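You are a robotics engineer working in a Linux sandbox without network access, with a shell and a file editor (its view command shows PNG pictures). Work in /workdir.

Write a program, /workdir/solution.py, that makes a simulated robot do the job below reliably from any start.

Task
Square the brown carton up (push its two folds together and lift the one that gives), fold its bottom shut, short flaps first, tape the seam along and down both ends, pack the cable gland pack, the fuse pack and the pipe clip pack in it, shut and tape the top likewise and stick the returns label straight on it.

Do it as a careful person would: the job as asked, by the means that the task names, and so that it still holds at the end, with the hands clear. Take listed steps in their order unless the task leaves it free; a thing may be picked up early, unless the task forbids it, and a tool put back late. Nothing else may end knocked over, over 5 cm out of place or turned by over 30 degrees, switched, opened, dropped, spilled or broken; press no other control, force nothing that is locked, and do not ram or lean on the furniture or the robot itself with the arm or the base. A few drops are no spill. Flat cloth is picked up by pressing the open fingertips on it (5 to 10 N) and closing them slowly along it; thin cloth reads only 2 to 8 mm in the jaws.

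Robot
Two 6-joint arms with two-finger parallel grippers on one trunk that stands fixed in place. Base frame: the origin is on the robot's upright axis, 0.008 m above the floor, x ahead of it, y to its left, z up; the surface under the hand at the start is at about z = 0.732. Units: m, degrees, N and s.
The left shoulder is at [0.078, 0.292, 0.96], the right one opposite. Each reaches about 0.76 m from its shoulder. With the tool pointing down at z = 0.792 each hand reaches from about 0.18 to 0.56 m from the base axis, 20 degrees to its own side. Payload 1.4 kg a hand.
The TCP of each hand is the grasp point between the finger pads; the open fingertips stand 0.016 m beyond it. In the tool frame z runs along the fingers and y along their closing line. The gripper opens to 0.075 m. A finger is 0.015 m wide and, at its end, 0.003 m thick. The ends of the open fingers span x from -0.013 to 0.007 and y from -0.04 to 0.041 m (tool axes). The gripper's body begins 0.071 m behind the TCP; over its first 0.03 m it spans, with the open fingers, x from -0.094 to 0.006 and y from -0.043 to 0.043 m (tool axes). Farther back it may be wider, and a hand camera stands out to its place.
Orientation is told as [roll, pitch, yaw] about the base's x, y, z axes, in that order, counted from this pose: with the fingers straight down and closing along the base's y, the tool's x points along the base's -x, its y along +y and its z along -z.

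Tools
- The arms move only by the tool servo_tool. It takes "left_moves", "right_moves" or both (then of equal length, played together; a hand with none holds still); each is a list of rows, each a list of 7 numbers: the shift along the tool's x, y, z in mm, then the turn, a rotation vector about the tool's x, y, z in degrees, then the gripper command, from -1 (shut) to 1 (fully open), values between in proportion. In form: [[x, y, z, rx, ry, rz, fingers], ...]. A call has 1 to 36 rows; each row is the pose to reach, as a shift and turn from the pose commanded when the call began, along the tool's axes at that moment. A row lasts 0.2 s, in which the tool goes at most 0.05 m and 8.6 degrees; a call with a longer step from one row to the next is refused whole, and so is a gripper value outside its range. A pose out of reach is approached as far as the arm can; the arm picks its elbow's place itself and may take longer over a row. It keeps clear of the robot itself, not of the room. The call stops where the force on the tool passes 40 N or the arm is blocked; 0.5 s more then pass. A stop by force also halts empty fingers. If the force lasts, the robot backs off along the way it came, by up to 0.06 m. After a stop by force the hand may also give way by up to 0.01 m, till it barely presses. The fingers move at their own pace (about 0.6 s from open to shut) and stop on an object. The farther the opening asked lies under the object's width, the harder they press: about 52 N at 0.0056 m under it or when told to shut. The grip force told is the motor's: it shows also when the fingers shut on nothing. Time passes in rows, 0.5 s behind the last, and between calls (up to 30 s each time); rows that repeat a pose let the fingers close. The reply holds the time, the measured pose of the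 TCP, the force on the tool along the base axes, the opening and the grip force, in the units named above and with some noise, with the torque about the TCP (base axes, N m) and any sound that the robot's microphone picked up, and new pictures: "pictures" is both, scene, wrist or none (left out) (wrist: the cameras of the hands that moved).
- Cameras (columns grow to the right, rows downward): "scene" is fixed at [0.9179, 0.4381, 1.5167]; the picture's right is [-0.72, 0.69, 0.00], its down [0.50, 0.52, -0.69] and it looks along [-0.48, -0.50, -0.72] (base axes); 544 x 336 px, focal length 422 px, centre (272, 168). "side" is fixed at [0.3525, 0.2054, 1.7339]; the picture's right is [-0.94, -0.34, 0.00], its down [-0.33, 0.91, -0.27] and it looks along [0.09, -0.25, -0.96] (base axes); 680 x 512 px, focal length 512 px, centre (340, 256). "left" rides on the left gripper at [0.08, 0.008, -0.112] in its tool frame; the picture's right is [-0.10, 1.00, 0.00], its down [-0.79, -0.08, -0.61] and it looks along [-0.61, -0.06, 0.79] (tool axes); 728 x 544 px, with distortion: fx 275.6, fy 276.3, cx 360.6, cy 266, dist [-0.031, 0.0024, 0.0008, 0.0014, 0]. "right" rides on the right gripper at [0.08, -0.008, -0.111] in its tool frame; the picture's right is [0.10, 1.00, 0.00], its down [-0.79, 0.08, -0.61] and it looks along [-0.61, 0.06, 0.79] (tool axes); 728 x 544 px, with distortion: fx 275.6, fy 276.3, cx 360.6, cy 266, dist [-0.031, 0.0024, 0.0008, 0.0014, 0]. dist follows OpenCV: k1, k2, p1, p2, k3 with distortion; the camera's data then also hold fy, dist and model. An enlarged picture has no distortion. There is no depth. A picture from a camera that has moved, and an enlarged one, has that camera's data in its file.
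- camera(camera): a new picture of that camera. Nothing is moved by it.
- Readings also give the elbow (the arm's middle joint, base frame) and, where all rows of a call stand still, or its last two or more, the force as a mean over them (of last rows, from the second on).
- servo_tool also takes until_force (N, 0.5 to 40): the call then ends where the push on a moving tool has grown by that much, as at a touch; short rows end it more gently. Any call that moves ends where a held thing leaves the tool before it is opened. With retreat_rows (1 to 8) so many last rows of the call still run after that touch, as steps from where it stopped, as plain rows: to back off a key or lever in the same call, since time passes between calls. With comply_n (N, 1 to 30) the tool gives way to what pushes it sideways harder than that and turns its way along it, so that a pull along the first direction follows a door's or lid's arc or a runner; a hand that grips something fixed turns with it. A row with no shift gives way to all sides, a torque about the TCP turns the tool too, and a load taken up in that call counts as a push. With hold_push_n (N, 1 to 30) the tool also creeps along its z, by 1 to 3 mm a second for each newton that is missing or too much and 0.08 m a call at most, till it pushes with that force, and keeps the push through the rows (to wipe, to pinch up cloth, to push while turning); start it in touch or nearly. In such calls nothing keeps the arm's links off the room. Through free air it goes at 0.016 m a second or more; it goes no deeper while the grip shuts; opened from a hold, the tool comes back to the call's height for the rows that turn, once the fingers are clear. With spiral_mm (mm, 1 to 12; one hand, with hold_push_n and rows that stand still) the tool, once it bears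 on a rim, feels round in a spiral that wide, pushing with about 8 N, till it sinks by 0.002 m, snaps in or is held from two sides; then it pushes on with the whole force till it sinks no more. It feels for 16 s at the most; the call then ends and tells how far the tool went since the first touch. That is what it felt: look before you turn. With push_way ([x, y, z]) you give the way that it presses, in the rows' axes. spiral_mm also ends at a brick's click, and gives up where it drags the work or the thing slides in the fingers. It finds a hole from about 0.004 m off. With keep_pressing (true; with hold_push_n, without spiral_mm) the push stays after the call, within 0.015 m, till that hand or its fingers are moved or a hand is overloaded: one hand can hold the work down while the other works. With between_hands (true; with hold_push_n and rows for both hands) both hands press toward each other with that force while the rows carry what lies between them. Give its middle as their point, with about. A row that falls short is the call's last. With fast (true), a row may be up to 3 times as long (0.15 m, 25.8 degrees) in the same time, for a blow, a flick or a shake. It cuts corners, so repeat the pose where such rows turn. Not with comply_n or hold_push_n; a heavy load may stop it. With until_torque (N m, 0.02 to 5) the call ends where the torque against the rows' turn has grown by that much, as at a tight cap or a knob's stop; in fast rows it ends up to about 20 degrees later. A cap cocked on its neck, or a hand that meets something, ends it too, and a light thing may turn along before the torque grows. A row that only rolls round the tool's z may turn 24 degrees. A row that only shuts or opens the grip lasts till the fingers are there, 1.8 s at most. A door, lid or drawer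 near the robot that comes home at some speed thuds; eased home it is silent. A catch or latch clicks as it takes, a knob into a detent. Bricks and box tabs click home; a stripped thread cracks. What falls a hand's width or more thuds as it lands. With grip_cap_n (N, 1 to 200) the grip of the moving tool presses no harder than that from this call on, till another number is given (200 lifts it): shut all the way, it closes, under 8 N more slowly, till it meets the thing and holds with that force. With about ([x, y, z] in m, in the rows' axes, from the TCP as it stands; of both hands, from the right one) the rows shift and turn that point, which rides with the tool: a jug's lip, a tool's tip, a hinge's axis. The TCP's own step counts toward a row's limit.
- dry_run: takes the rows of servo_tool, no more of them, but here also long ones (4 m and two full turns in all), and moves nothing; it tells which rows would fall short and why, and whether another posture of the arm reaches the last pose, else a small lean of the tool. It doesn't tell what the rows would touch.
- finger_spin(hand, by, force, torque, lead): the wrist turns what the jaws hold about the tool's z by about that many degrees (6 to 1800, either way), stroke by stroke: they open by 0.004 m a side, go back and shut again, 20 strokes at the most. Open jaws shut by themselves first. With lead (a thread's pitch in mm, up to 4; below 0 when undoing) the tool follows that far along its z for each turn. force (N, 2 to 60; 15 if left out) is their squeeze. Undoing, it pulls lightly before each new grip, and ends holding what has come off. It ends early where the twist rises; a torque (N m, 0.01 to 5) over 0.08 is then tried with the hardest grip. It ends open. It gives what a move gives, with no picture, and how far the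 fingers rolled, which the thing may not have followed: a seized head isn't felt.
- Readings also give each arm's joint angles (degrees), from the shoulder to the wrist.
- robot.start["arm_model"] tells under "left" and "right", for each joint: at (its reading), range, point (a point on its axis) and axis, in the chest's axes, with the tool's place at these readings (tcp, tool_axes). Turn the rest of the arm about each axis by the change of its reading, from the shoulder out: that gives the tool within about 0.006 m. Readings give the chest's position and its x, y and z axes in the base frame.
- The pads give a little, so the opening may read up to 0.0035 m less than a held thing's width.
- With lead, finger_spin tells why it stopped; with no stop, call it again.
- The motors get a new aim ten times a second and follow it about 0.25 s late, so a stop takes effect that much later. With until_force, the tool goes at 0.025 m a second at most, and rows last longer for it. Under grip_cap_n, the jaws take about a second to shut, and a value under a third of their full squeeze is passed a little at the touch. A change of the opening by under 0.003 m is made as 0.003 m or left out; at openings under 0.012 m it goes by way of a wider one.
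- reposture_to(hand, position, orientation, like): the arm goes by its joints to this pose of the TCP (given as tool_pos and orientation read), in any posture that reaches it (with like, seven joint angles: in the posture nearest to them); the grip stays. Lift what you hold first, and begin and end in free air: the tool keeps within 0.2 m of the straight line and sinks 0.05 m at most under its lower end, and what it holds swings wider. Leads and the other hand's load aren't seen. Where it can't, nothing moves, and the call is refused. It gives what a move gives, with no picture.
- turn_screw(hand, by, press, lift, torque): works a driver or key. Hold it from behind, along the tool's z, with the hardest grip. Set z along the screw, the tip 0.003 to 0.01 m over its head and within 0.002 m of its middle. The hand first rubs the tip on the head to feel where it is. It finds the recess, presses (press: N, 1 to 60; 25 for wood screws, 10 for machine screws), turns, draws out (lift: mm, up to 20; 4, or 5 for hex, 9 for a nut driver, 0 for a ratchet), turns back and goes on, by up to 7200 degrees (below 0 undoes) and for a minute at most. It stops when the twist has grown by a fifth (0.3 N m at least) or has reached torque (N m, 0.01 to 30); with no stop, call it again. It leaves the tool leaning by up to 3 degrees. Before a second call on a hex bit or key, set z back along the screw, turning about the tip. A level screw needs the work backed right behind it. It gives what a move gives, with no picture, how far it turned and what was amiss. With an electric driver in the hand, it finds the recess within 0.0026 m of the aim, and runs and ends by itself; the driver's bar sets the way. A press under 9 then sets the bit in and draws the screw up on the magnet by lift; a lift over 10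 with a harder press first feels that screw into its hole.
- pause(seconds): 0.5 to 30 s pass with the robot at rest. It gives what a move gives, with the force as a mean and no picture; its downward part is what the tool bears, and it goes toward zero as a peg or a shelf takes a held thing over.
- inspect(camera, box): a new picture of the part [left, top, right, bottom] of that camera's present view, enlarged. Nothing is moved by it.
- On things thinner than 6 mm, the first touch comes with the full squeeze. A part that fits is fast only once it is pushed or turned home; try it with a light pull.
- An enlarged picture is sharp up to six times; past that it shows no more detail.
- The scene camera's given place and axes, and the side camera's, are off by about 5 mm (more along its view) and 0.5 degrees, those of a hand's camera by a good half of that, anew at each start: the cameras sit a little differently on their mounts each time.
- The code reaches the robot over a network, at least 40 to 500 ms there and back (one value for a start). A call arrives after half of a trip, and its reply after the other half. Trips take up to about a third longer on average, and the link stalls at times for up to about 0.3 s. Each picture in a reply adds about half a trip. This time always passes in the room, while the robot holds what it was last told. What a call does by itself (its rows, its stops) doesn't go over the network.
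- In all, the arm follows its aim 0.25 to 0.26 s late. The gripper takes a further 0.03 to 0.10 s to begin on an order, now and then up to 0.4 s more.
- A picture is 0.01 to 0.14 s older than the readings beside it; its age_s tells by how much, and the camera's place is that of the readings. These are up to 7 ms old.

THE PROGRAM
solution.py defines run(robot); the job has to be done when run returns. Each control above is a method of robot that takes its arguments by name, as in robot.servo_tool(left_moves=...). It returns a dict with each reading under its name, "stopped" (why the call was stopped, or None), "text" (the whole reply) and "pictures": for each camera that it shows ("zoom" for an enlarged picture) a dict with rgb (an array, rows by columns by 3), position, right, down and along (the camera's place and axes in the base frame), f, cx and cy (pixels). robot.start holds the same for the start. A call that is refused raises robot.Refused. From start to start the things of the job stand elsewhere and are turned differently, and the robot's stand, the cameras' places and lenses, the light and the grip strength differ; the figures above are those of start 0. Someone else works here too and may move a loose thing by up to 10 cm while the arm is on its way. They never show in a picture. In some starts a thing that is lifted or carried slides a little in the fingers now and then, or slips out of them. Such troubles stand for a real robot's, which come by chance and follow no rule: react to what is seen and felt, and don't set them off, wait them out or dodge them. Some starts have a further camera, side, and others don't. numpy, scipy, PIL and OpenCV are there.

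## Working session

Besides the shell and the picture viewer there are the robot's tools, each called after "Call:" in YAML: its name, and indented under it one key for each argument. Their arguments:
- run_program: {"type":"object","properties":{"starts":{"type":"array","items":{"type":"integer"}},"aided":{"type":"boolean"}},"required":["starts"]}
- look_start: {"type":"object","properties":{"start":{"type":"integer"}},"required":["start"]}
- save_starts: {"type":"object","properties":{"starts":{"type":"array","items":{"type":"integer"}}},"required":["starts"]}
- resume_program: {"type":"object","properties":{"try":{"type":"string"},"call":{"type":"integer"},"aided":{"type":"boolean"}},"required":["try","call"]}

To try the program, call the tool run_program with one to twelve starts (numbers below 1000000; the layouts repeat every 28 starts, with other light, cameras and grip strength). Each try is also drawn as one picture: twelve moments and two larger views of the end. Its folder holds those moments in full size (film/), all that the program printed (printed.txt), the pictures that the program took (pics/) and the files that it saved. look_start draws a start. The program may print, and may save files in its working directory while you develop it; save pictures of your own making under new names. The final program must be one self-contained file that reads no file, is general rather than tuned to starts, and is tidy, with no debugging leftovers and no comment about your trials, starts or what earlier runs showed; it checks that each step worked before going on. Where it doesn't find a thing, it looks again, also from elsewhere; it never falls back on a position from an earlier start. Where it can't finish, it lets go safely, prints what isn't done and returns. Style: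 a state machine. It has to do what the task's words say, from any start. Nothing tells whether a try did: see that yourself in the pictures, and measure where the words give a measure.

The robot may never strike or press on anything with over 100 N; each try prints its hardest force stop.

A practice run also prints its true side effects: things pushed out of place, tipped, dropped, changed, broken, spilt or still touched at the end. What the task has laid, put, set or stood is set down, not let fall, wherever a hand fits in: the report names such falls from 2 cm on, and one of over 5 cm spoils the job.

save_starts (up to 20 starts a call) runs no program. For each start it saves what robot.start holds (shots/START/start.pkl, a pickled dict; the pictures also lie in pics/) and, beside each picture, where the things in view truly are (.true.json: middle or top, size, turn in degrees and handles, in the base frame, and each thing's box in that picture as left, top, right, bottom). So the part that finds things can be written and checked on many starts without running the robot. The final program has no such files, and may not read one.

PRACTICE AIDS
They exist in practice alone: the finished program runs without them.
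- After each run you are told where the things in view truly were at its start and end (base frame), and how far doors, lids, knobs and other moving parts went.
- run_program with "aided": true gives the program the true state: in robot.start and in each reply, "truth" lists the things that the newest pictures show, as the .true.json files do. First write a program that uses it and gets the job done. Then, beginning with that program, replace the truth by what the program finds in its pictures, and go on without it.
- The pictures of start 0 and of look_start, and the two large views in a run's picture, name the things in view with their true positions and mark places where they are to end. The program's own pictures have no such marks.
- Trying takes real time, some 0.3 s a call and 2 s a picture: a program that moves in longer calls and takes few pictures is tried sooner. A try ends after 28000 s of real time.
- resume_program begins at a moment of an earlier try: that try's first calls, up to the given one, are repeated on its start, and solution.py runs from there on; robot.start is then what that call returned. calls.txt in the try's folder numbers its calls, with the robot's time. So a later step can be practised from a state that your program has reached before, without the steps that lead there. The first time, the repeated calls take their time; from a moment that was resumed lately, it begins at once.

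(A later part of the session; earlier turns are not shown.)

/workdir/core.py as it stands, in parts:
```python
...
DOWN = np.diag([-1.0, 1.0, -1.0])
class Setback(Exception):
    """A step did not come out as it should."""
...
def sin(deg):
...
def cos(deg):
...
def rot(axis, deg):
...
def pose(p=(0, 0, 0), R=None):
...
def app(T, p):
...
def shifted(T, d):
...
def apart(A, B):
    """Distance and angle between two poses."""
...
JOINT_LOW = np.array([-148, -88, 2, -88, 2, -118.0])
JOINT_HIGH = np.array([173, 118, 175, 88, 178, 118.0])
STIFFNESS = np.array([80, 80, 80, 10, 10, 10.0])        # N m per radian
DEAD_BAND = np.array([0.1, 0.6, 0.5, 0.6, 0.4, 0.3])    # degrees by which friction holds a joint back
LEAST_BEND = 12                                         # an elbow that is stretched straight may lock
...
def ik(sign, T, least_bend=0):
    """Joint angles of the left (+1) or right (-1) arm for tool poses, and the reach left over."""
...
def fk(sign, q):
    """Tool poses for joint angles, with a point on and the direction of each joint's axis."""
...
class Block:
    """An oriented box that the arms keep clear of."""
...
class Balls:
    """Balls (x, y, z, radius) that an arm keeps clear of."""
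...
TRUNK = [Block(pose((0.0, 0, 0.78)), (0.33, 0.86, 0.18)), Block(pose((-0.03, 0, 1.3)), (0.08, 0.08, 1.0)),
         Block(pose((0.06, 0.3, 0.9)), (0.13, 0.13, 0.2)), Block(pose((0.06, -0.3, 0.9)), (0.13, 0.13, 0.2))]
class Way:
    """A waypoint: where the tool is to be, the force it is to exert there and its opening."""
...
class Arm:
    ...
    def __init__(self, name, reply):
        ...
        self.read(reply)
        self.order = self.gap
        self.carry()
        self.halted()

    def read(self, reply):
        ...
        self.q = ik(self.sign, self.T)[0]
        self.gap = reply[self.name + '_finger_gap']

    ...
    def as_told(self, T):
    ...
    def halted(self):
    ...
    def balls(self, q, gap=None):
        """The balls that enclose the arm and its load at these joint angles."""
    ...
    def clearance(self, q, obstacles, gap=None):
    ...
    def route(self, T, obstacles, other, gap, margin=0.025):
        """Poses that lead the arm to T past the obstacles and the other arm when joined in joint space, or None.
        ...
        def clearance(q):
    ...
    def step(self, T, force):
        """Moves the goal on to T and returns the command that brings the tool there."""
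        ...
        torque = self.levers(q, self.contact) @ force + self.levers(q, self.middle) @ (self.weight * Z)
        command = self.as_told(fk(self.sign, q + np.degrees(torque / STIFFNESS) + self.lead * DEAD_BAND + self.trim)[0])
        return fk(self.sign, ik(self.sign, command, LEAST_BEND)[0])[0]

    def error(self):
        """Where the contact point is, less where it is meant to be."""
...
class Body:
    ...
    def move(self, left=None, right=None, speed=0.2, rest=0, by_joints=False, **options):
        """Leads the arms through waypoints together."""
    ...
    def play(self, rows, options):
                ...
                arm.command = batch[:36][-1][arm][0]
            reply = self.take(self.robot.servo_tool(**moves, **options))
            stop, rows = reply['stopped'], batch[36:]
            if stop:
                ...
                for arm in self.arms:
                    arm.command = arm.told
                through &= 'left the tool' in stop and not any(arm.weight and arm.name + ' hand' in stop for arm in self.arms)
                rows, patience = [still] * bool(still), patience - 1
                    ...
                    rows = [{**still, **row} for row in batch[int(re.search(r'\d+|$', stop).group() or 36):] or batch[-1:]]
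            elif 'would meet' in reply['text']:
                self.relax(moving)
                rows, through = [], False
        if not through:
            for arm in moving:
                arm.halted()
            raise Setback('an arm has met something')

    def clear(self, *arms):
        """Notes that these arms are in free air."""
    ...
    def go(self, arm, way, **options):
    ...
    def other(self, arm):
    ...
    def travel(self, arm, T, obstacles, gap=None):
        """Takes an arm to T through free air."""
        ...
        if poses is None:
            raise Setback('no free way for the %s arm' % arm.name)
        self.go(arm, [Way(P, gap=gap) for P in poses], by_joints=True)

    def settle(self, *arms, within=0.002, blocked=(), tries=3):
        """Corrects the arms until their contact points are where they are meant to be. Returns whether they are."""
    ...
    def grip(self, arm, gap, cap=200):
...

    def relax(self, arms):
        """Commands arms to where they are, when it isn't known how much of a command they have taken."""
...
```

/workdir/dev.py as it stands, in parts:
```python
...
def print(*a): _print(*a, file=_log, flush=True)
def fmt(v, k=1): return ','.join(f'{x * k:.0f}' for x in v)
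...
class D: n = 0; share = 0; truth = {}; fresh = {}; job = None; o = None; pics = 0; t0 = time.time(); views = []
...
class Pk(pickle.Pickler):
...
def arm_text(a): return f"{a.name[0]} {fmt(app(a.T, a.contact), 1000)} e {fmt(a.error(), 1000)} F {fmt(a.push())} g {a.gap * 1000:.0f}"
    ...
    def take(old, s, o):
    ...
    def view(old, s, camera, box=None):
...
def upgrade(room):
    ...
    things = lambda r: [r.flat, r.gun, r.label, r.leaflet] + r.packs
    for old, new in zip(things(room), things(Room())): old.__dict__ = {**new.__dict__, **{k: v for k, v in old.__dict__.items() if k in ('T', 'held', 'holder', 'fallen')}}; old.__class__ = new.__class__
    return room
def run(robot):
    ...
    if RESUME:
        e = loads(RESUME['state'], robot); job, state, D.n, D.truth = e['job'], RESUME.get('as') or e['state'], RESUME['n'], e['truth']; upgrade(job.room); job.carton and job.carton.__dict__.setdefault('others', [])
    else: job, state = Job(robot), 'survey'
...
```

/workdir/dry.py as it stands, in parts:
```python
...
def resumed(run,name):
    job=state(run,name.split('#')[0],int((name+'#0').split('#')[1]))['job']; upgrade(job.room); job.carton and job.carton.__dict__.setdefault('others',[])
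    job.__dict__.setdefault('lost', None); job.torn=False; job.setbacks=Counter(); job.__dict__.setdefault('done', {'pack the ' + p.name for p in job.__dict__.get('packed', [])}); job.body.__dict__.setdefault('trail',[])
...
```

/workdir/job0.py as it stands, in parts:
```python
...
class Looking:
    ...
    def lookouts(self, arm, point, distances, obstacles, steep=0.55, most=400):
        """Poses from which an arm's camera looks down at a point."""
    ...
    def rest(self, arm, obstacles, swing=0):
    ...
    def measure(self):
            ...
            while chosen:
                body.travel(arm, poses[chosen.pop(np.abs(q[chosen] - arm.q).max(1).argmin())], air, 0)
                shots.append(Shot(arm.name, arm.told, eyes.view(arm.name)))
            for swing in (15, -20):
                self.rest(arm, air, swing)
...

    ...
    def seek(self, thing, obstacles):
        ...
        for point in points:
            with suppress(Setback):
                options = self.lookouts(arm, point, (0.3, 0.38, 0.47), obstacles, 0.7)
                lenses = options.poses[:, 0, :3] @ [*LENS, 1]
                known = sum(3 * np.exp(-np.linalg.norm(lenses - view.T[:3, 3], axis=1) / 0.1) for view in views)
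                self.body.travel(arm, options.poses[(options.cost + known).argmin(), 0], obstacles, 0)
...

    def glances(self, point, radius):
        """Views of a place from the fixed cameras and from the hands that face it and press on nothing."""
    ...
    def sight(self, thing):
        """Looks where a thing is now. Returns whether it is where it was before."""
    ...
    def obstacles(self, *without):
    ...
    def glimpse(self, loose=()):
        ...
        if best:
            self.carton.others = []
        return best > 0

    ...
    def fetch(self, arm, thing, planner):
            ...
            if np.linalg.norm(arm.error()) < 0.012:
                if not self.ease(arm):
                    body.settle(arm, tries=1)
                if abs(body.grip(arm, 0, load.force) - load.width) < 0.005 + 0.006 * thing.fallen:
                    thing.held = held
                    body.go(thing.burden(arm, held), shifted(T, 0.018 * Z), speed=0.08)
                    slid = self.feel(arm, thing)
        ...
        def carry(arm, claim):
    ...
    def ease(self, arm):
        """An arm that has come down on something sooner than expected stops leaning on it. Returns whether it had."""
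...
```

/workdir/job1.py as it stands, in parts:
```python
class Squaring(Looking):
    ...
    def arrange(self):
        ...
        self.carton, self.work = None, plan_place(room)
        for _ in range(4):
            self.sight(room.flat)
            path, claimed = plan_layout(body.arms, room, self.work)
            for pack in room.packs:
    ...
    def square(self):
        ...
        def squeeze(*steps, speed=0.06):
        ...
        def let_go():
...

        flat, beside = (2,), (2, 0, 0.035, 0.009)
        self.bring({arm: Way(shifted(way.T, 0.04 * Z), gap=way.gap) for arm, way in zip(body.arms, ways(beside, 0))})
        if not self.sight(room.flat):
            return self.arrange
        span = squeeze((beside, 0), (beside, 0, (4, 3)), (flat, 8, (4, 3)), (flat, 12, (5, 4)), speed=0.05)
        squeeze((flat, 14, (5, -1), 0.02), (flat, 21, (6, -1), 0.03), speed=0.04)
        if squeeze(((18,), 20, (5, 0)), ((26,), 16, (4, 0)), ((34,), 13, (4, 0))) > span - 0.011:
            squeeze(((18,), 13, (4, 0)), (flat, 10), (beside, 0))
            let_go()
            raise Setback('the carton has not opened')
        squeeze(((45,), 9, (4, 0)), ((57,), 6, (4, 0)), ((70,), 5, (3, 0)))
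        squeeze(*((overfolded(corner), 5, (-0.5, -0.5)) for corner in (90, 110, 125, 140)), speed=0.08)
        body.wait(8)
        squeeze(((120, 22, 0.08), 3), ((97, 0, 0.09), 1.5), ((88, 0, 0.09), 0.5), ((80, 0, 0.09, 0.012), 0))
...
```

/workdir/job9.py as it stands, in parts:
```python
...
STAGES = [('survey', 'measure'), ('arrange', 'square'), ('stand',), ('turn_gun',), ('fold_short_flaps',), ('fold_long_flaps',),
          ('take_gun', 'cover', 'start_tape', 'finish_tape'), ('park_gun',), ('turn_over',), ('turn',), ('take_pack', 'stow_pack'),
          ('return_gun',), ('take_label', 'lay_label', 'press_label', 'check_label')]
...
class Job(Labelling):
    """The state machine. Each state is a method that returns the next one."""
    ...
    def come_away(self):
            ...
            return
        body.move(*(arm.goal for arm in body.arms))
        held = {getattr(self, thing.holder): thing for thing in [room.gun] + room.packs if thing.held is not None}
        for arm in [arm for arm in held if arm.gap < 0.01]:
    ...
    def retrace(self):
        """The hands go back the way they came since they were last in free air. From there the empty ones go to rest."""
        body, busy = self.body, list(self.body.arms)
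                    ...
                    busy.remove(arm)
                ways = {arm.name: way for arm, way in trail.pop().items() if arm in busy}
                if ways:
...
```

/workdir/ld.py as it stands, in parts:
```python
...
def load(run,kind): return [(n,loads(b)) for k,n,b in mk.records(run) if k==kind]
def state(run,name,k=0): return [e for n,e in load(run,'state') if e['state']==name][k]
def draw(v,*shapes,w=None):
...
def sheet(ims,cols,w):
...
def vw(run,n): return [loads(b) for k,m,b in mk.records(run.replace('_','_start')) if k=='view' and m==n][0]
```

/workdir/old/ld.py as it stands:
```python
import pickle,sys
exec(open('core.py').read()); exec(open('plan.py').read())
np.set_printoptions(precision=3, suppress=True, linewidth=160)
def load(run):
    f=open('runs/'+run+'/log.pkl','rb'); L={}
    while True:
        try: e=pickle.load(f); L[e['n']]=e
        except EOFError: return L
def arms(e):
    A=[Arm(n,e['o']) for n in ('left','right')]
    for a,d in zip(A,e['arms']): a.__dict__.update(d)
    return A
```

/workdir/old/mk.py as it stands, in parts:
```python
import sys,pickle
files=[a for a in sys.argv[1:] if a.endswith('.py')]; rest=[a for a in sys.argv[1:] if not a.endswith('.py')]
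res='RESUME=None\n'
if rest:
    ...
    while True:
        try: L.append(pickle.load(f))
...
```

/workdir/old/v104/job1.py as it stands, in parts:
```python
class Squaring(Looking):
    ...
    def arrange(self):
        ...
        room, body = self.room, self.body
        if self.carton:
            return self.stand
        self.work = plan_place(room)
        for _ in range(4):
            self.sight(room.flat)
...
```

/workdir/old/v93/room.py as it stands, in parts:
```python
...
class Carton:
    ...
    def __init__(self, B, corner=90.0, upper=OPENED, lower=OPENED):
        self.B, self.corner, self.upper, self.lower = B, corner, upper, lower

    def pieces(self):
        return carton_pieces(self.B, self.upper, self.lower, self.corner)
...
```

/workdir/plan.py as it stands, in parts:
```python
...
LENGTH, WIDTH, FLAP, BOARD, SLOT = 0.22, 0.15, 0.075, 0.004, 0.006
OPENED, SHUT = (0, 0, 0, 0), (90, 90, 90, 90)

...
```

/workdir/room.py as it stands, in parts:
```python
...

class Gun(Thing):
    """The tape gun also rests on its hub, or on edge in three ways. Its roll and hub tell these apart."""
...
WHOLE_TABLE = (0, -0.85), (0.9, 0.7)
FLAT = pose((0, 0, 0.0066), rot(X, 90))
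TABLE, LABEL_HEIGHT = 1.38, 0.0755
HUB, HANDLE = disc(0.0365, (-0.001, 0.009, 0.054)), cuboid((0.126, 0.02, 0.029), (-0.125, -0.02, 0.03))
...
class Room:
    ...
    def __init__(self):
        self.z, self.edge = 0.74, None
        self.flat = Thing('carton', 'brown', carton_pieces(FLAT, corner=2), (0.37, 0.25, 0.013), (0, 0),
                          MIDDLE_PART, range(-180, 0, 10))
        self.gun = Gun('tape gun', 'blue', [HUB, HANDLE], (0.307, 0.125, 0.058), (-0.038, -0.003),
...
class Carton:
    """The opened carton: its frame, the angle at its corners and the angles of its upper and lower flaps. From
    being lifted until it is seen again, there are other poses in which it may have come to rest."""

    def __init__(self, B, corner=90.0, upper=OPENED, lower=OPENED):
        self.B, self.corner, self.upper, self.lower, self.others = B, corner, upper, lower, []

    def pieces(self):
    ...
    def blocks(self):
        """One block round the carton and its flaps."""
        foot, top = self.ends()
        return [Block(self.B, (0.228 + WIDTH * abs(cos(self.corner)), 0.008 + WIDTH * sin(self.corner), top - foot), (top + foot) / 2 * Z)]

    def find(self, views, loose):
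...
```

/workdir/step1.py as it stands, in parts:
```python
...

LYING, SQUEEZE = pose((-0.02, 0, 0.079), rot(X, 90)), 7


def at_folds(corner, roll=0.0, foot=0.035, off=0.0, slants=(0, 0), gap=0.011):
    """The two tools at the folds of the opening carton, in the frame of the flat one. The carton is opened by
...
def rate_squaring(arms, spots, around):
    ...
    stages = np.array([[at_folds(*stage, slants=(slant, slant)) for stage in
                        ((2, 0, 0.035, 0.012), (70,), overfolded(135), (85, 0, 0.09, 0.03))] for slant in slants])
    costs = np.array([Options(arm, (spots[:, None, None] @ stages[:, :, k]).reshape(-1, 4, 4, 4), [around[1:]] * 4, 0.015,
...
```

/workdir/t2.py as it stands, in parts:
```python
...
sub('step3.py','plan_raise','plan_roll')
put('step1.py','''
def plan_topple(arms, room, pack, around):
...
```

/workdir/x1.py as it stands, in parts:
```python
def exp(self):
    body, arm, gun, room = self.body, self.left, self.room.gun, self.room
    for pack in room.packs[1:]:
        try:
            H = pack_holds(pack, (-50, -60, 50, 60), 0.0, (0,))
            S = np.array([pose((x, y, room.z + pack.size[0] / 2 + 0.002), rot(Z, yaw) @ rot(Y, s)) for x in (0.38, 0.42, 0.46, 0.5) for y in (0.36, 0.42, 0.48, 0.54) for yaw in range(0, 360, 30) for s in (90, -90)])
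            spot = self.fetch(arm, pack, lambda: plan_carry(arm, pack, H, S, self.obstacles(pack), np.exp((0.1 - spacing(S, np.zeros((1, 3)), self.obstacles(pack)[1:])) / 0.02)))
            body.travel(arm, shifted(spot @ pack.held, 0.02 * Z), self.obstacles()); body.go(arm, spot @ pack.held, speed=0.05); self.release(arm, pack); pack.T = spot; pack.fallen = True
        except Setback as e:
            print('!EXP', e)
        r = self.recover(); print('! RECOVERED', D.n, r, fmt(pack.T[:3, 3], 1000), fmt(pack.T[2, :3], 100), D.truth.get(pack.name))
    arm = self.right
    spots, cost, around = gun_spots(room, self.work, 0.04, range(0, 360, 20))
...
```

```bash
cd /workdir && python3 - <<'E'
from sub import *
sub('core.py','''        self.order = self.gap
        self.carry()''','''        self.order, self.adrift = self.gap, False
        self.carry()''',
'''        self.gap = reply[self.name + '_finger_gap']''','''        self.gap, self.joints = reply[self.name + '_finger_gap'], reply[self.name + '_joint angles']''',
'''        command = self.as_told(fk(self.sign, q + np.degrees(torque / STIFFNESS) + self.lead * DEAD_BAND + self.trim)[0])
        return fk(self.sign, ik(self.sign, command, LEAST_BEND)[0])[0]
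''','''        return self.limited(self.as_told(fk(self.sign, q + np.degrees(torque / STIFFNESS) + self.lead * DEAD_BAND + self.trim)[0]))

    def limited(self, command):
        return fk(self.sign, np.clip(ik(self.sign, command, LEAST_BEND)[0], JOINT_LOW - 2, JOINT_HIGH + 2))[0]
''',
'''            reply = self.take(self.robot.servo_tool(**moves, **options))
''','''            resting = {arm: arm.told for arm in self.arms if arm not in last}
            reply = self.take(self.robot.servo_tool(**moves, **options))
''',
'''                    arm.command = arm.told
''','''                    arm.command, arm.adrift = resting.get(arm, arm.told), True
''',
'''            elif 'would meet' in reply['text']:
                self.relax(moving)
                rows, through = [], False
        if not through:
            for arm in moving:
                arm.halted()
            raise Setback('an arm has met something')
''','''            elif 'out of reach' in reply['text']:
                for arm in last:
                    arm.halted()
                    self.anchor(arm)
                raise Setback('an arm has fallen short')
        if not through:
            for arm in moving:
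                arm.halted()
            raise Setback('an arm has been stopped')
''',
'''            raise Setback('no free way for the %s arm' % arm.name)
''','''            raise Setback('no free way for the %s arm' % arm.name)
        if arm.adrift:
            self.anchor(arm)
''')
s=open('core.py').read(); i=s.index('    def relax(')
open('core.py','w').write(s[:i]+'''    def anchor(self, arm):
        """Rows count from an arm's last command. When a call has ended early that is in doubt, so it is given one outright."""
        T, arm.adrift = arm.limited(arm.told), True
        angles = Rotation.from_matrix(T[:3, :3] @ DOWN).as_euler('xyz', degrees=True)
        with suppress(self.robot.Refused):
            self.take(self.robot.reposture_to(hand=arm.name, position=T[:3, 3].tolist(), orientation=angles.tolist(), like=list(arm.joints)))
            arm.command, arm.adrift = T, False
''')
sub('room.py','''there are other poses in which it may have come to rest."""''','''there are other poses in which it may have come to rest. Likewise its
    flaps may have sprung up after a setback."""''',
'''        self.B, self.corner, self.upper, self.lower, self.others = B, corner, upper, lower, []
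''','''        self.B, self.corner, self.upper, self.lower = B, corner, upper, lower
        self.others, self.sprung = [], False
''','''        foot, top = self.ends()
        return [Block''','''        foot, top = self.ends()
        top = max(top, 0.115 * self.sprung)
        return [Block''')
sub('job0.py','self.carton.others = []','self.carton.others, self.carton.sprung = [], False',
'''        if not self.ease(arm):
            self.body.go(arm, arm.goal)
        self.body.grip(arm, thing.load.gap)
        self.body.clear(arm)
''','''        self.body.go(arm, shifted(arm.goal, max(0, arm.error()[2] - 0.001) * Z))
        self.body.grip(arm, thing.load.gap)
        self.body.clear(arm)
''',
'''                body.travel(arm, poses[chosen.pop(np.abs(q[chosen] - arm.q).max(1).argmin())], air, 0)
                shots.append(Shot(arm.name, arm.told, eyes.view(arm.name)))
''','''                with suppress(Setback):
                    body.travel(arm, poses[chosen.pop(np.abs(q[chosen] - arm.q).max(1).argmin())], air, 0)
                    shots.append(Shot(arm.name, arm.told, eyes.view(arm.name)))
''')
sub('job9.py','''        body.move(*(arm.goal for arm in body.arms))
''','''        if self.carton:
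            self.carton.sprung = True
        body.move(*(arm.goal for arm in body.arms))
''','''ways = {arm.name: way for arm, way''','''ways = {arm.name: Way(way.T, gap=max(way.gap, arm.order)) for arm, way''',
'''since they were last in free air. From there''','''since they were last in free air, and grasp nothing. From there''')
sub('dev.py',"job.carton and job.carton.__dict__.setdefault('others', [])","job.carton and job.carton.__dict__.setdefault('sprung', False); [a.__dict__.setdefault('adrift', False) for a in job.body.arms]")
sub('dry.py',"job.carton.__dict__.setdefault('others',[])","job.carton.__dict__.setdefault('sprung',False); [setattr(a,'adrift',False) for a in job.body.arms]")
E
grep -n "^Way\|^class Way" -A3 core.py; cat > /tmp/h.py <<'E'
import sys; sys.argv=sys.argv[:1]; exec(open('dry.py').read())
job=resumed('134_start91','measure'); room=job.room; body=job.body
middle = room.flat.T[:3, 3]
air = [Block(pose((0.5, 0, room.z)), (2, 3, 0.19)), Block(room.leaflet.T @ SLANT, (0.48, 0.14, 0.36), (0, 0.04, 0.17))]
arm=job.left; other=job.right
options = job.lookouts(arm, middle, (0.28, 0.34, 0.41), air, most=4000)
poses = options.poses[options.cost < options.cost.min() + 0.9, 0]
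q, chosen = ik(arm.sign, poses)[0], [0]
while len(chosen) < 9: chosen.append(cdist(q / q.std(0), q[chosen] / q.std(0)).min(1).argmax())
for k in chosen:
    print(fmt(poses[k][:3,3],1000),q[k].round(0),[round(float(arm.clearance(q[k],o,0)),3) for o in (air,TRUNK,[Balls(other.balls(other.q))])], arm.route(poses[k],air,other,0) is not None)
E
python3 /tmp/h.py
```

```text
204:class Way:
205-    """A waypoint: where the tool is to be, the force it is to exert there and its opening."""
206-
207-    def __init__(self, T, force=(0, 0, 0), gap=None):
324,-37,941 [49. 17. 96. 37. 85.  6.] [0.09, 0.136, 0.12] True
335,-184,924 [ 75.  59.  46.  63. 128. -95.] [0.067, 0.04, 0.031] True
485,-1,934 [17. 55. 62. 59. 30. 94.] [0.043, 0.136, 0.285] True
301,-10,900 [ 34.  11. 149. -34.  60.  95.] [0.032, 0.072, 0.26] True
330,-149,994 [53. 44. 44. 72. 88. 84.] [0.142, 0.127, 0.039] True
227,-115,908 [ 72.   9. 131.  -5. 115. 107.] [0.059, 0.047, 0.155] True
324,-111,897 [  72.   28.  114.   -1.  124. -105.] [0.031, 0.033, 0.107] True
382,32,893 [ 18.  32. 109.  15.  33.  46.] [0.032, 0.144, 0.31] True
405,24,910 [  36.    8.  133.   -7.   69. -105.] [0.061, 0.125, 0.245] True
```

```bash
cd /workdir && grep -n "FLAT\b" *.py | grep -v solution | cut -c1-100; python3 - <<'E'
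from sub import *
sub('room.py','''FLAT = pose((0, 0, 0.0066), rot(X, 90))
''','','''class Gun(Thing):''','''def ajar(corner):
    """The pieces of the carton as it opens, in the frame of the flat one."""
    return carton_pieces(pose((0.075 * (cos(corner) - 1), 0, BOARD + 0.075 * sin(corner)), rot(X, 90)), corner=corner)


class Blank(Thing):
    """The carton before it is squared. An attempt at that may leave it ajar."""
    corner = FLAT

    def gauge(self, views):
        def shape(x):
            return [app(place(x, self.T[2, 3]), piece) for piece in ajar(x[3])]

        x, share = max((fit(views, shape, self.colour, [*spot_of(self.T), corner], (0.02, 0.02, 10, 15), (0.03, 0.015, 0.006, 0.004))
                        for corner in (FLAT, 25, 50, 80)), key=lambda found: found[1])
        if share > 0.55:
            self.T, self.corner = place(x, self.T[2, 3]), FLAT if x[3] < 8 else x[3]
            self.pieces, self.size[2] = ajar(self.corner), 2 * BOARD + WIDTH * sin(self.corner)
            self.middle[2] = self.size[2] / 2


class Gun(Thing):''',"""Thing('carton', 'brown', carton_pieces(FLAT, corner=2), (0.37, 0.25, 0.013), (0, 0),
                          MIDDLE_PART,""","""Blank('carton', 'brown', ajar(FLAT), (0.37, 0.25, 0.013), (0, 0), MIDDLE_PART,""")
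sub('plan.py','OPENED, SHUT = (0, 0, 0, 0), (90, 90, 90, 90)','FLAT, OPENED, SHUT = 2, (0, 0, 0, 0), (90, 90, 90, 90)      # angles: of the corners at first, and of the flaps')
sub('job1.py','''        for _ in range(4):
            self.sight(room.flat)
''','''        if self.setbacks['square']:
            room.flat.gauge(self.glances(room.flat.T[:3, 3], 0.3))
        if room.flat.corner > FLAT:
            return self.square
        for _ in range(4):
            self.sight(room.flat)
''','''        flat, beside = (2,), (2, 0, 0.035, 0.009)
''','''        def prise():
            span = squeeze((beside, 0, (4, 3)), ((FLAT,), 8, (4, 3)), ((FLAT,), 12, (5, 4)), speed=0.05)
            squeeze(((FLAT,), 14, (5, -1), 0.02), ((FLAT,), 21, (6, -1), 0.03), speed=0.04)
            if squeeze(*OPENING[:3]) > span - 0.011:
                squeeze(((18,), 13, (4, 0)), ((FLAT,), 10), (beside, 0))
                let_go()
                raise Setback('the carton has not opened')
            return OPENING[3:]

        corner = room.flat.corner
        beside = corner, 0, 0.035, 0.009 if corner == FLAT else 0.015
''','''        span = squeeze((beside, 0), (beside, 0, (4, 3)), (flat, 8, (4, 3)), (flat, 12, (5, 4)), speed=0.05)
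        squeeze((flat, 14, (5, -1), 0.02), (flat, 21, (6, -1), 0.03), speed=0.04)
        if squeeze(((18,), 20, (5, 0)), ((26,), 16, (4, 0)), ((34,), 13, (4, 0))) > span - 0.011:
            squeeze(((18,), 13, (4, 0)), (flat, 10), (beside, 0))
            let_go()
            raise Setback('the carton has not opened')
        squeeze(((45,), 9, (4, 0)), ((57,), 6, (4, 0)), ((70,), 5, (3, 0)))
        squeeze(*((overfolded(corner), 5, (-0.5, -0.5)) for corner in (90, 110, 125, 140)), speed=0.08)
''','''        squeeze((beside, 0), speed=0.05)
        squeeze(*prise() if corner == FLAT else [((corner,), 5, (4, 0))] + [step for step in OPENING if step[0][0] > corner])
        squeeze(*((overfolded(angle), 5, (-0.5, -0.5)) for angle in (90, 110, 125, 140)), speed=0.08)
''')
sub('step1.py','''LYING, SQUEEZE = pose((-0.02, 0, 0.079), rot(X, 90)), 7
''','''LYING, SQUEEZE = pose((-0.02, 0, 0.079), rot(X, 90)), 7
# Steps of opening the carton: the angle at its corners, the push between its folds, and the push of each hand downward.
OPENING = [((18,), 20, (5, 0)), ((26,), 16, (4, 0)), ((34,), 13, (4, 0)), ((45,), 9, (4, 0)), ((57,), 6, (4, 0)), ((70,), 5, (3, 0))]
''','((2, 0, 0.035, 0.012), (70,)','((FLAT, 0, 0.035, 0.012), (70,)')
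sub('dev.py',"if k in ('T', 'held', 'holder', 'fallen')","if k in ('T', 'held', 'holder', 'fallen', 'corner')")
open('x1.py','w').write('''def exp(self):
    body, left, right, room = self.body, self.left, self.right, self.room
    show = lambda t: print('!X', t, arm_text(left), arm_text(right), D.o['clock'])
    show('before'); right.command = shifted(right.command, 0.02 * X); self.rest(right, self.obstacles(), -10); show('adrift')
    body.go(left, Way(left.goal, -10 * Z)); c = left.T
    body.anchor(right); show('anchored'); print(D.o['text'][-300:], apart(c, left.T))
    self.rest(right, self.obstacles(), 0); body.go(left, left.goal); show('after')
    self.setbacks['square'] = 3
    return self.arrange
Job.exp = exp
STAGES.append(('exp',))
''')
E
python3 mk.py until=turn_gun 134_start93 arrange#2 as=exp x1.py
```

```text
room.py:114:FLAT = pose((0, 0, 0.0066), rot(X, 90))
room.py:142:        self.flat = Thing('carton', 'brown', carton_pieces(FLAT, corner=2), (0.37, 0.25,
resume 134_start93 143
```

Call:
resume_program:
  try: "134_start93"
  call: 143
  aided: true

```text
start 93: the program ran to its end; ended at 299 s after 53 calls; force stops 0; side effects: none; picture: runs/135_start93/film.png
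truly, at the start (base frame, m): brown carton middle [0.472, 0.092, 0.746], turned -62.0 degrees; cable gland pack middle [0.348, 0.263, 0.764], turned 104.0 degrees; brown carton inside top [0.433, 0.071, 0.822], turned -62.0 degrees; fuse pack middle [0.453, 0.469, 0.754], turned -151.0 degrees; pipe clip pack middle [0.34, 0.417, 0.763], turned 29.0 degrees; returns label middle [0.636, 0.27, 0.819], turned -52.0 degrees; brown carton left bottom flap middle [0.381, 0.083, 0.752], turned to 0.0 degrees (shut 90.0, open 0.0); brown carton front bottom flap middle [0.394, 0.05, 0.746], turned to 0.0 degrees (shut 90.0, open 0.0); brown carton back bottom flap middle [0.466, -0.082, 0.755], turned to 0.0 degrees (shut 90.0, open 0.0); brown carton left wall middle [0.455, 0.123, 0.752], turned to 2.0 degrees (shut 90.0, open 0.0); brown carton back wall middle [0.544, -0.039, 0.755], turned to 178.0 degrees (shut 90.0, open 0.0); brown carton left top flap middle [0.53, 0.164, 0.752], turned to 0.0 degrees (shut 90.0, open 0.0); label feeder middle [0.657, 0.286, 0.781], turned -52.0 degrees; brown carton front top flap middle [0.55, 0.135, 0.746], turned to 0.0 degrees (shut 90.0, open 0.0); brown carton back top flap middle [0.622, 0.003, 0.755], turned to 0.0 degrees (shut 90.0, open 0.0)
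truly, at the end (base frame, m): brown carton middle [0.401, -0.127, 0.87], turned -45.0 degrees; cable gland pack middle [0.461, 0.34, 0.764], turned -165.0 degrees; brown carton inside top [0.455, -0.073, 0.915], turned -45.0 degrees; fuse pack middle [0.453, 0.469, 0.754], turned -151.0 degrees; pipe clip pack middle [0.34, 0.417, 0.763], turned 29.0 degrees; returns label middle [0.636, 0.27, 0.819], turned -52.0 degrees; brown carton back bottom flap middle [0.511, -0.019, 0.959], turned to -1.3 degrees (shut 90.0, open 0.0); brown carton left bottom flap middle [0.377, 0.006, 0.955], turned to -0.0 degrees (shut 90.0, open 0.0); brown carton back wall middle [0.51, -0.019, 0.87], turned to 90.2 degrees (shut 90.0, open 0.0); brown carton front bottom flap middle [0.401, -0.127, 0.959], turned to 1.0 degrees (shut 90.0, open 0.0); brown carton right bottom flap middle [0.534, -0.153, 0.955], turned to -0.3 degrees (shut 90.0, open 0.0); brown carton left wall middle [0.377, 0.006, 0.87], turned to 89.8 degrees (shut 90.0, open 0.0); brown carton right wall middle [0.534, -0.153, 0.87], turned to 89.8 degrees (shut 90.0, open 0.0); brown carton back top flap middle [0.51, -0.02, 0.781], turned to 0.1 degrees (shut 90.0, open 0.0); brown carton left top flap middle [0.377, 0.006, 0.785], turned to 1.1 degrees (shut 90.0, open 0.0); brown carton front top flap middle [0.401, -0.127, 0.781], turned to 1.3 degrees (shut 90.0, open 0.0)
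truly, parts that move: brown carton left bottom flap turns from 90 (shut) to 0 (open) degrees: 0 at the start, 0 to 0 on the way, -0 at the end; brown carton front bottom flap turns from 90 (shut) to 0 (open) degrees: 0 at the start, 0 to 1.2 on the way, 1 at the end; brown carton back bottom flap turns from 90 (shut) to 0 (open) degrees: 0 at the start, -8 to 0.1 on the way, -1.3 at the end; brown carton left wall turns from 90 (shut) to 0 (open) degrees: 2 at the start, 2 to 135 on the way, 89.8 at the end; brown carton back wall turns from 90 (shut) to 0 (open) degrees: 178 at the start, 45 to 178 on the way, 90.2 at the end; brown carton left top flap turns from 90 (shut) to 0 (open) degrees: 0 at the start, 0 to 1.3 on the way, 1.1 at the end; brown carton front top flap turns from 90 (shut) to 0 (open) degrees: 0 at the start, 0 to 1.7 on the way, 1.3 at the end; brown carton back top flap turns from 90 (shut) to 0 (open) degrees: 0 at the start, 0 to 0.1 on the way, 0.1 at the end
```

```bash
cd /workdir && grep -v "settle\|travel" runs/135_start93/log.txt | head -50 | cut -c1-170
```

```text
= 143 exp 121s wall 38  @495,-40,794 y-75 t0
!X before l 308,300,1025 e 0,-0,3 F -1,1,2 g 0 r 305,-304,1024 e -2,-4,2 F -0,0,-1 g 0 227.2
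!X adrift l 307,299,1024 e -0,-1,3 F -1,1,2 g 0 r 282,-345,1024 e -22,-2,2 F 1,1,1 g 0 228.2
  145 exp l 297,300,1013 e -10,0,-9 F -0,0,-1 g 0 # wall 38  @495,-40,794 y-75 t0 
!X anchored l 297,300,1013 e -10,0,-9 F -0,0,-1 g 0 r 282,-344,1024 e -22,-1,2 F -0,-0,0 g 0 229.9
-0.3, 0.5, 0.1]
right_torque: [0.0, 0.02, 0.01]
right_finger_gap: 0.0
right_grasp_force: 44.8
right_joint angles: [-11.9, -13.1, 0.0, 100.9, 77.1, 88.6, 1.3]
right_elbow: [0.021, -0.292, 1.2172]
chest position: [-0.0001, 0.0001, 0.9601]
chest axes: [[1.0, 0.0, 0.0], [0.0, 1.0, 0.0], [0.0, 0.0, 1.0]] (np.float64(9.084796386166016e-06), np.float64(0.0992944896759329))
  148 exp l 303,300,1021 e -4,0,-1 F -0,0,4 g 0 # wall 38  @495,-40,794 y-75 t0 
!X after l 303,300,1021 e -4,0,-1 F -0,0,4 g 0 r 300,-301,1021 e -7,-1,-1 F 0,-0,1 g 0 231.9
= 148 arrange 123s wall 38  @495,-40,794 y-75 t0
= 152 square 127s wall 38  @495,-40,794 y-75 t0
~ 158 carton True 4 share 0.89 ('498,-59', -75) ('480,17,746', -75.0)
  159 squeeze l 452,141,743 e 1,-0,3 F 0,-1,-2 g 0 | r 548,-223,842 e 1,1,0 F 0,-0,0 g 21 # wall 38  @495,-40,794 y-75 t0 
  160 squeeze l 456,127,743 e 2,0,-1 F 1,-5,-5 g 0 | r 535,-198,834 e -8,11,-4 F -0,3,-1 g 21 # wall 36  @494,-38,792 y-75 t0 
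  161 squeeze l 457,125,743 e 2,-1,-0 F 2,-8,-3 g 0 | r 528,-173,858 e -12,23,6 F -2,4,-2 g 25 # wall 50  @492,-28,805 y-76 t0 
  162 squeeze l 457,126,743 e 2,-0,0 F 1,-5,-4 g 0 | r 523,-157,871 e -9,13,-0 F -1,3,-1 g 24 # wall 59  @489,-19,812 y-76 t0 
  163 squeeze l 457,127,743 e 2,0,1 F 1,-4,-2 g 0 | r 516,-129,885 e -7,8,-2 F -0,2,-1 g 24 # wall 72  @485,-4,819 y-76 t0 
  164 squeeze l 456,109,790 e -2,-6,2 F 0,-2,1 g 0 | r 511,-114,894 e -9,11,1 F -0,2,-0 g 24 # wall 95  @482,-6,846 y-74 t12 
  165 squeeze l 465,86,835 e 1,-8,3 F -0,-2,2 g 0 | r 510,-102,898 e -6,10,2 F -0,2,0 g 24 # wall 116  @488,-9,868 y-75 t25 
  166 squeeze l 470,65,867 e 1,-8,4 F 0,-3,1 g 0 | r 507,-90,901 e -7,11,4 F -0,2,0 g 24 # wall 132  @489,-14,883 y-75 t34 
  167 squeeze l 472,54,882 e -3,7,-9 F 2,-7,-0 g 0 | r 513,-91,900 e 2,1,4 F -2,5,-0 g 24 # wall 135  @492,-20,891 y-75 t39 
  169 squeeze l 470,61,826 e 0,-6,1 F 1,-1,0 g 0 | r 509,-103,893 e -7,8,-2 F -0,-0,-0 g 24 # wall 128  @490,-20,862 y-75 t22 
  170 squeeze l 472,70,744 e 3,-3,2 F 0,-1,-1 g 0 | r 516,-120,891 e -4,4,-4 F -0,-1,-0 g 24 # wall 102  @492,-25,821 y-76 t0 
  171 squeeze l 470,72,744 e 1,-1,2 F 0,-1,-2 g 0 | r 523,-145,896 e -2,2,0 F -0,-1,0 g 24 # wall 92  @496,-37,822 y-76 t0 
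  172 squeeze l 470,75,743 e 4,-8,7 F -0,2,-1 g 0 | r 533,-176,900 e -0,1,0 F -0,-1,-0 g 24 # wall 92  @496,-38,822 y-76 t0 
  173 let_go l 455,112,775 e -3,-0,-1 F -1,1,1 g 0 | r 527,-218,927 e -1,1,0 F 1,-1,1 g 24 # wall 92  @496,-38,822 y-76 t0 
~ 177 carton 0.8268156424581006 4 share 0.83 494,-42,820 y-76.7 c91 0,0,0,0 # wall 92  @496,-38,822 y-76 t0
= 177 stand 164s wall 92  @496,-38,822 y-76 t0
~ 184 carton 0.8648233486943164 4 share 0.86 494,-40,820 y-76.2 c92 0,0,0,0 # wall 92  @496,-38,822 y-76 t0
  185 lift_by_flap l 404,-75,899 e -0,-1,-1 F 1,-0,-0 g 18 # wall 92  @496,-38,822 y-76 t0 
  186 grip l 405,-76,910 e 1,-2,10 F 0,-0,-2 g 3 # wall 91 bbf=-8 @494,-38,824 y-76 t1 
  187 lift_by_flap l 524,-27,980 e -1,1,-2 F -0,-0,-0 g 3 # wall 90 bbf=-2 @449,-70,888 y-46 t94 
  189 lift_by_flap l 525,-32,969 e 3,-2,6 F 0,0,-1 g 3 # wall 90 bbf=-2 @456,-73,871 y-45 t91 
  190 lift_by_flap l 523,-30,964 e 1,0,1 F -1,1,1 g 12 # wall 90  @456,-73,870 y-45 t90 
  191 grip l 523,-30,964 e 1,0,1 F -1,1,1 g 50 # wall 90  @456,-73,870 y-45 t90 
  192 lift_by_flap l 492,5,1014 e -1,1,-2 F -1,1,1 g 50 # wall 90  @456,-73,870 y-45 t90 
~ 196 carton 0.8088467614533965 4 share 0.81 456,-74,868 y-45.4 c90 0,0,0,0 # wall 90  @456,-73,870 y-45 t90
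= 196 stand 190s wall 90  @456,-73,870 y-45 t90
= 196 turn_gun 190s wall 90  @456,-73,870 y-45 t90
Not done: fold the bottom, tape the bottom, pack the cable gland pack, pack the fuse pack, pack the pipe clip pack, fold the top, tape the top, put the tape gun back, sti
= end 196 190s wall 90  @456,-73,870 y-45 t90
```

```bash
cd /workdir && python3 mk.py until=turn_over 134_start83 start_tape
```

```text
resume 134_start83 273
```

Call:
resume_program:
  try: "134_start83"
  call: 273
  aided: true

```text
start 83: the program ran to its end; ended at 687 s after 152 calls; force stops 0; side effects: none; picture: runs/136_start83/film.png
truly, at the start (base frame, m): brown carton middle [0.493, -0.226, 0.733], turned -95.0 degrees; cable gland pack middle [0.484, 0.003, 0.751], turned -179.0 degrees; brown carton inside top [0.449, -0.222, 0.81], turned -95.0 degrees; fuse pack middle [0.647, 0.027, 0.741], turned 58.0 degrees; pipe clip pack middle [0.672, 0.164, 0.75], turned 104.0 degrees; returns label middle [0.731, -0.032, 0.806], turned -106.0 degrees; brown carton left bottom flap middle [0.412, -0.183, 0.74], turned to 0.0 degrees (shut 90.0, open 0.0); brown carton front bottom flap middle [0.405, -0.218, 0.733], turned to 0.0 degrees (shut 90.0, open 0.0); brown carton back bottom flap middle [0.391, -0.367, 0.742], turned to 0.0 degrees (shut 90.0, open 0.0); brown carton left wall middle [0.497, -0.191, 0.74], turned to 2.0 degrees (shut 90.0, open 0.0); brown carton back wall middle [0.479, -0.375, 0.742], turned to 178.0 degrees (shut 90.0, open 0.0); brown carton right wall middle [0.476, -0.411, 0.736], turned to 2.0 degrees (shut 90.0, open 0.0); brown carton left top flap middle [0.581, -0.199, 0.74], turned to 0.0 degrees (shut 90.0,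 open 0.0); brown carton front top flap middle [0.582, -0.235, 0.733], turned to 0.0 degrees (shut 90.0, open 0.0); brown carton back top flap middle [0.568, -0.384, 0.742], turned to 0.0 degrees (shut 90.0, open 0.0)
truly, at the end (base frame, m): brown carton middle [0.428, -0.174, 0.858], turned -38.0 degrees; cable gland pack middle [0.561, 0.279, 0.751], turned -134.0 degrees; brown carton inside top [0.474, -0.113, 0.902], turned -38.0 degrees; fuse pack middle [0.647, 0.027, 0.741], turned 58.0 degrees; pipe clip pack middle [0.672, 0.164, 0.75], turned 104.0 degrees; returns label middle [0.731, -0.032, 0.806], turned -106.0 degrees; blue tape gun middle [0.369, -0.492, 0.76], turned 60.0 degrees; brown carton front top flap middle [0.428, -0.173, 0.769], turned to 1.8 degrees (shut 90.0, open 0.0); brown carton left wall middle [0.388, -0.047, 0.858], turned to 87.4 degrees (shut 90.0, open 0.0); brown carton left bottom flap middle [0.417, -0.071, 0.905], turned to 90.0 degrees (shut 90.0, open 0.0); brown carton right wall middle [0.566, -0.183, 0.858], turned to 87.4 degrees (shut 90.0, open 0.0); brown carton right top flap middle [0.565, -0.183, 0.773], turned to -0.0 degrees (shut 90.0, open 0.0); brown carton front bottom flap middle [0.451, -0.144, 0.908], turned to 90.3 degrees (shut 90.0, open 0.0); brown carton left top flap middle [0.388, -0.047, 0.773], turned to 0.0 degrees (shut 90.0, open 0.0)
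truly, parts that move: brown carton left bottom flap turns from 90 (shut) to 0 (open) degrees: 0 at the start, 0 to 114.4 on the way, 90 at the end; brown carton front bottom flap turns from 90 (shut) to 0 (open) degrees: 0 at the start, 0 to 90.3 on the way, 90.3 at the end; brown carton back bottom flap turns from 90 (shut) to 0 (open) degrees: 0 at the start, -7.5 to 90.3 on the way, 90.3 at the end; brown carton left wall turns from 90 (shut) to 0 (open) degrees: 2 at the start, 2 to 135 on the way, 87.4 at the end; brown carton back wall turns from 90 (shut) to 0 (open) degrees: 178 at the start, 45 to 178 on the way, 92.6 at the end; brown carton right wall turns from 90 (shut) to 0 (open) degrees: 2 at the start, 2 to 135 on the way, 87.4 at the end; brown carton left top flap turns from 90 (shut) to 0 (open) degrees: 0 at the start, 0 to 0 on the way, 0 at the end; brown carton front top flap turns from 90 (shut) to 0 (open) degrees: 0 at the start, -5.6 to 1.8 on the way, 1.8 at the end
```

```bash
cd /workdir && sed 's/bbf.*@/@/' runs/136_start83/log.txt | awk 'NR<22 || /^[=!]/' | cut -c1-150
```

```text
= 273 start_tape 292s wall 87 @472,-107,858 y-38 t90
!STOP 274 stopped in row 15 (right hand): the held thing left the tool; the commanded pose is now the measured one
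!SETBACK 275 an arm has been stopped ['start_tape:2361', 'travel:458', 'go:446', 'move:393', 'play:2725', 'play:439']
start_tape: an arm has been stopped
  276 come_away l 426,-71,920 e 2,-4,8 F 0,-0,-2 g 45 | r 487,-300,842 e 8,4,12 F -0,0,-2 g 0 # wall 88 @480,-114,858 y-38 t90 
  278 travel r 305,-301,1022 e -3,-1,-0 F -0,-0,0 g 0 # wall 88 @480,-114,858 y-38 t90 
  279 retrace l 425,-71,920 e 2,-4,8 F 1,-0,-2 g 45 # wall 88 @480,-114,858 y-38 t90 
  280 retrace l 425,-71,920 e 2,-4,8 F 1,-0,-2 g 45 # wall 88 @480,-114,858 y-38 t90 
  281 retrace l 426,-71,928 e 3,-4,10 F -0,0,-1 g 45 # wall 88 @480,-114,858 y-38 t90 
  282 retrace l 426,-71,935 e 3,-4,9 F -1,1,1 g 48 # wall 88 @480,-114,858 y-38 t90 
  283 retrace l 425,-70,941 e 2,-3,8 F -1,1,1 g 54 # wall 88 @479,-114,858 y-38 t90 
  284 retrace l 423,-68,944 e -0,-1,4 F -1,1,2 g 60 # wall 88 @479,-113,858 y-38 t90 
  285 retrace l 422,-66,949 e -2,1,3 F -1,1,2 g 70 # wall 88 @479,-113,858 y-38 t90 
  286 retrace l 422,-67,960 e -1,0,6 F -0,0,1 g 74 # wall 88 @479,-113,858 y-38 t90 
  287 retrace l 422,-67,960 e -1,0,6 F -0,0,1 g 74 # wall 88 @479,-113,858 y-38 t90 
  288 retrace l 422,-66,1003 e -1,1,2 F 0,-0,-1 g 74 # wall 88 @479,-113,858 y-38 t90 
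  290 travel l 305,299,1023 e -3,-1,1 F 0,0,-1 g 3 # wall 88 @479,-113,858 y-38 t90 
  291 travel r 349,-370,1002 e -2,-1,1 F -0,1,2 g 0 # wall 88 @479,-113,858 y-38 t90 
~ 292 tape gun False 1 share 0.00 False ('568,-364,760', 175.0) 0,0,100 0
  293 travel r 469,-399,881 e 2,2,-0 F 2,-1,-3 g 0 # wall 88 @479,-113,858 y-38 t90 
~ 294 tape gun False 2 share 0.00 False ('568,-364,760', 175.0) 0,0,100 0
!RECOVER 304 Setback('the tape gun is out of reach') ['come_away:2760', 'come_away:2622', 'set_right:2631', 'plan_topple:1425']
= 313 take_gun 347s wall 88 @429,-172,858 y-38 t90
= 345 cover 384s wall 88 @429,-172,858 y-38 t90
= 363 start_tape 410s wall 87 @478,-114,858 y-38 t90
= 382 finish_tape 450s wall 87 @479,-114,858 y-38 t90
!SOUND 412 ['snap']
= 412 park_gun 504s wall 87 @477,-115,858 y-38 t90
= 425 turn_over 527s wall 87 fbf=90 ftf=2 lbf=90 @428,-174,858 y-38 t90
= end 425 527s wall 87 fbf=90 ftf=2 lbf=90 @428,-174,858 y-38 t90
```

```bash
cd /workdir && W=130 ./lg 136_83 295 330 "settle|False [12] " | sed 's/# wall.*//'; cat ld.py | cut -c1-220
```

```text
  295 travel r 391,-614,866 e 1,2,-1 F -0,-0,-2 g 0
~ 296 tape gun False 3 share 0.35 False ('568,-364,760', 175.0) 0,0,100 0
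  297 travel r 179,-587,970 e 0,1,-2 F -0,1,1 g 0
~ 298 tape gun False 3 share 0.33 False ('568,-364,760', 175.0) 0,0,100 0
  299 travel r 539,-606,873 e 2,0,2 F 0,-0,-1 g 0
~ 300 tape gun False 3 share 0.31 False ('568,-364,760', 175.0) 0,0,100 0
  301 travel r 360,-794,852 e -0,1,-4 F -0,0,1 g 0
~ 302 tape gun False 3 share 0.24 False ('568,-364,760', 175.0) 0,0,100 0
  303 travel r 455,-259,924 e -3,-2,-1 F -0,0,2 g 0
~ 304 tape gun True 3 share 0.46 ('499,-302', 176) ('568,-364,760', 175.0) 12,99,0 0
!RECOVER 304 Setback('the tape gun is out of reach') ['come_away:2760', 'come_away:2622', 'set_right:2631', 'plan_topple:1425']
recover: the tape gun is out of reach
  305 come_away l 304,299,1023 e -3,-1,1 F -0,0,-1 g 0 | r 454,-259,923 e -3,-2,-2 F -0,0,2 g 0
  306 travel l 304,299,1023 e -3,-1,1 F -0,0,-1 g 0
  307 travel r 307,-299,1022 e -1,1,-0 F -1,-0,0 g 0
  308 travel r 407,-277,969 e 1,-1,1 F 1,0,-1 g 0
  310 travel r 459,-331,985 e -1,2,-2 F 0,-0,-1 g 0
  312 travel r 355,-630,937 e 3,-1,1 F 0,-1,-2 g 0
~ 313 tape gun True 3 share 0.30 ('537,-368', 175) ('568,-364,760', 175.0) 0,0,100 0
= 313 take_gun 347s wall 88 bbf=53 lbf=89 @429,-172,858 y-38 t90
~ 317 carton 0.7092592592592593 4 share 0.70 475,-116,856 y-37.8 c87 90,54,90,56
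  318 travel r 605,-361,789 e 4,-1,2 F 1,0,-1 g 50
  320 travel r 598,-359,777 e 1,-3,-2 F 1,0,-2 g 50
  323 fetch r 622,-351,741 e -1,2,5 F 1,0,-2 g 50
  325 grip r 628,-356,740 e 5,-2,4 F 0,1,-1 g 22
  326 fetch r 423,-297,777 e -7,2,-5 F 1,-1,2 g 22
~ 327 hold ('0,0,0', '0,0,0', '558,-365,765') ('557,-362,766', 8)
  328 travel r 479,-393,783 e -2,3,0 F -1,-1,0 g 22
~ 329 hold ('0,0,0', '0,0,0', '362,-491,784') ('367,-486,785', 2)
  330 put r 482,-396,770 e 2,1,0 F -1,-1,0 g 22
import mk,sys,glob
exec(compile(mk.source()+open('dev.py').read(),'solution.py','exec')); print=_print
def load(run,kind): return [(n,loads(b)) for k,n,b in mk.records(run) if k==kind]
def state(run,name,k=0): return [e for n,e in load(run,'state') if e['state']==name][k]
def draw(v,*shapes,w=None):
    im=(v.rgb*(1-0.4*v.hidden[...,None]*[0,1,0])).clip(0,255).astype('u1')[...,::-1].copy()
    for pieces,c in zip(shapes,[(0,255,0),(0,0,255),(255,0,255)]*9):
        for p in v.project(v.outline(pieces,0.006)[0]): cv2.circle(im,(int(p[0]+.5),int(p[1]+.5)),1,c,-1)
    return im
def sheet(ims,cols,w):
    h=w*3//4; o=[]
    for i in ims:
        k=min(w/i.shape[1],h/i.shape[0]); i=cv2.resize(i,None,fx=k,fy=k,interpolation=cv2.INTER_AREA)[:h,:w]; c=np.zeros((h,w,3),'u1'); c[:i.shape[0],:i.shape[1]]=i; o.append(c)
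    o+=[o[0]*0]*(-len(o)%cols); cv2.imwrite('v/m.png',np.vstack([np.hstack(o[i:i+cols]) for i in range(0,len(o),cols)]))
def true_pose(name,T):
    t=T[{'carton':'brown carton','tape gun':'blue tape gun'}.get(name,name)]; R=rot(Z,t['yaw'])
    p=np.array(t['centre'])+R@{'carton':[.075,0,0],'tape gun':[.038,.003,0],'leaflet':[0,-.0965,0]}.get(name,[0,0,0]); p[2]=T['fuse pack']['foot_top_z'][0]
    return pose(p,R)
def exact(T):
    ref={'':(0,0),' left wall':(-.035,0),' back wall':(.15,0),' right wall':(.185,0)}
    for e,s in (('top',1),('bottom',-1)): ref.update({' front %s flap'%e:(0,s*.088),' back %s flap'%e:(.15,s*.088),' left %s flap'%e:(-.035,s*.0845),' right %s flap'%e:(.185,s*.0845)})
    a=np.array([(*v,0) for k,v in ref.items() if 'brown carton'+k in T])-[.075,0,0]; b=np.array([T['brown carton'+k]['centre'] for k in ref if 'brown carton'+k in T])
    r=least_squares(lambda x:(app(place(x,0),a)-b)[:,:2].ravel(),[*b.mean(0)[:2],T['brown carton']['yaw']]); return np.r_[r.x,T['brown carton']['centre'][2]-.002]
def fits(run,*ns,w=400,cols=4):
    V={n:e['view'] for n,e in [(n,loads(b)) for k,n,b in mk.records(run) if k=='view' and any(m-5<=n<=m for m in ns)]}
    sheet([draw(V[k],e['pieces']) for n,e in load(run,'fit') if n in ns for k in e['views']],cols,w)
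def arms_at(run,m): return [loads(b)['arms'] for k,n,b in mk.records(run) if k in('move','view') and n==m][0]
def pics(run,*ns): return [loads(b)['view'].rgb.clip(0,255).astype('u1')[...,::-1] for k,n,b in mk.records(run.replace('_','_start')) if k=='view' and n in ns]
def vw(run,n): return [loads(b) for k,m,b in mk.records(run.replace('_','_start')) if k=='view' and m==n][0]
```

```bash
cd /workdir && cat > /tmp/h.py <<'E'
exec(open('ld.py').read())
job=state('136_start83','take_gun')['job']; gun=job.room.gun
V=[vw('136_83',n)['view'] for n in (292,294,296,298,300,302,304,309)]
sheet([draw(v,[app(gun.T,p) for p in gun.pieces]) for v in V],4,330)
E
python3 /tmp/h.py
```

```text
(no output)
```

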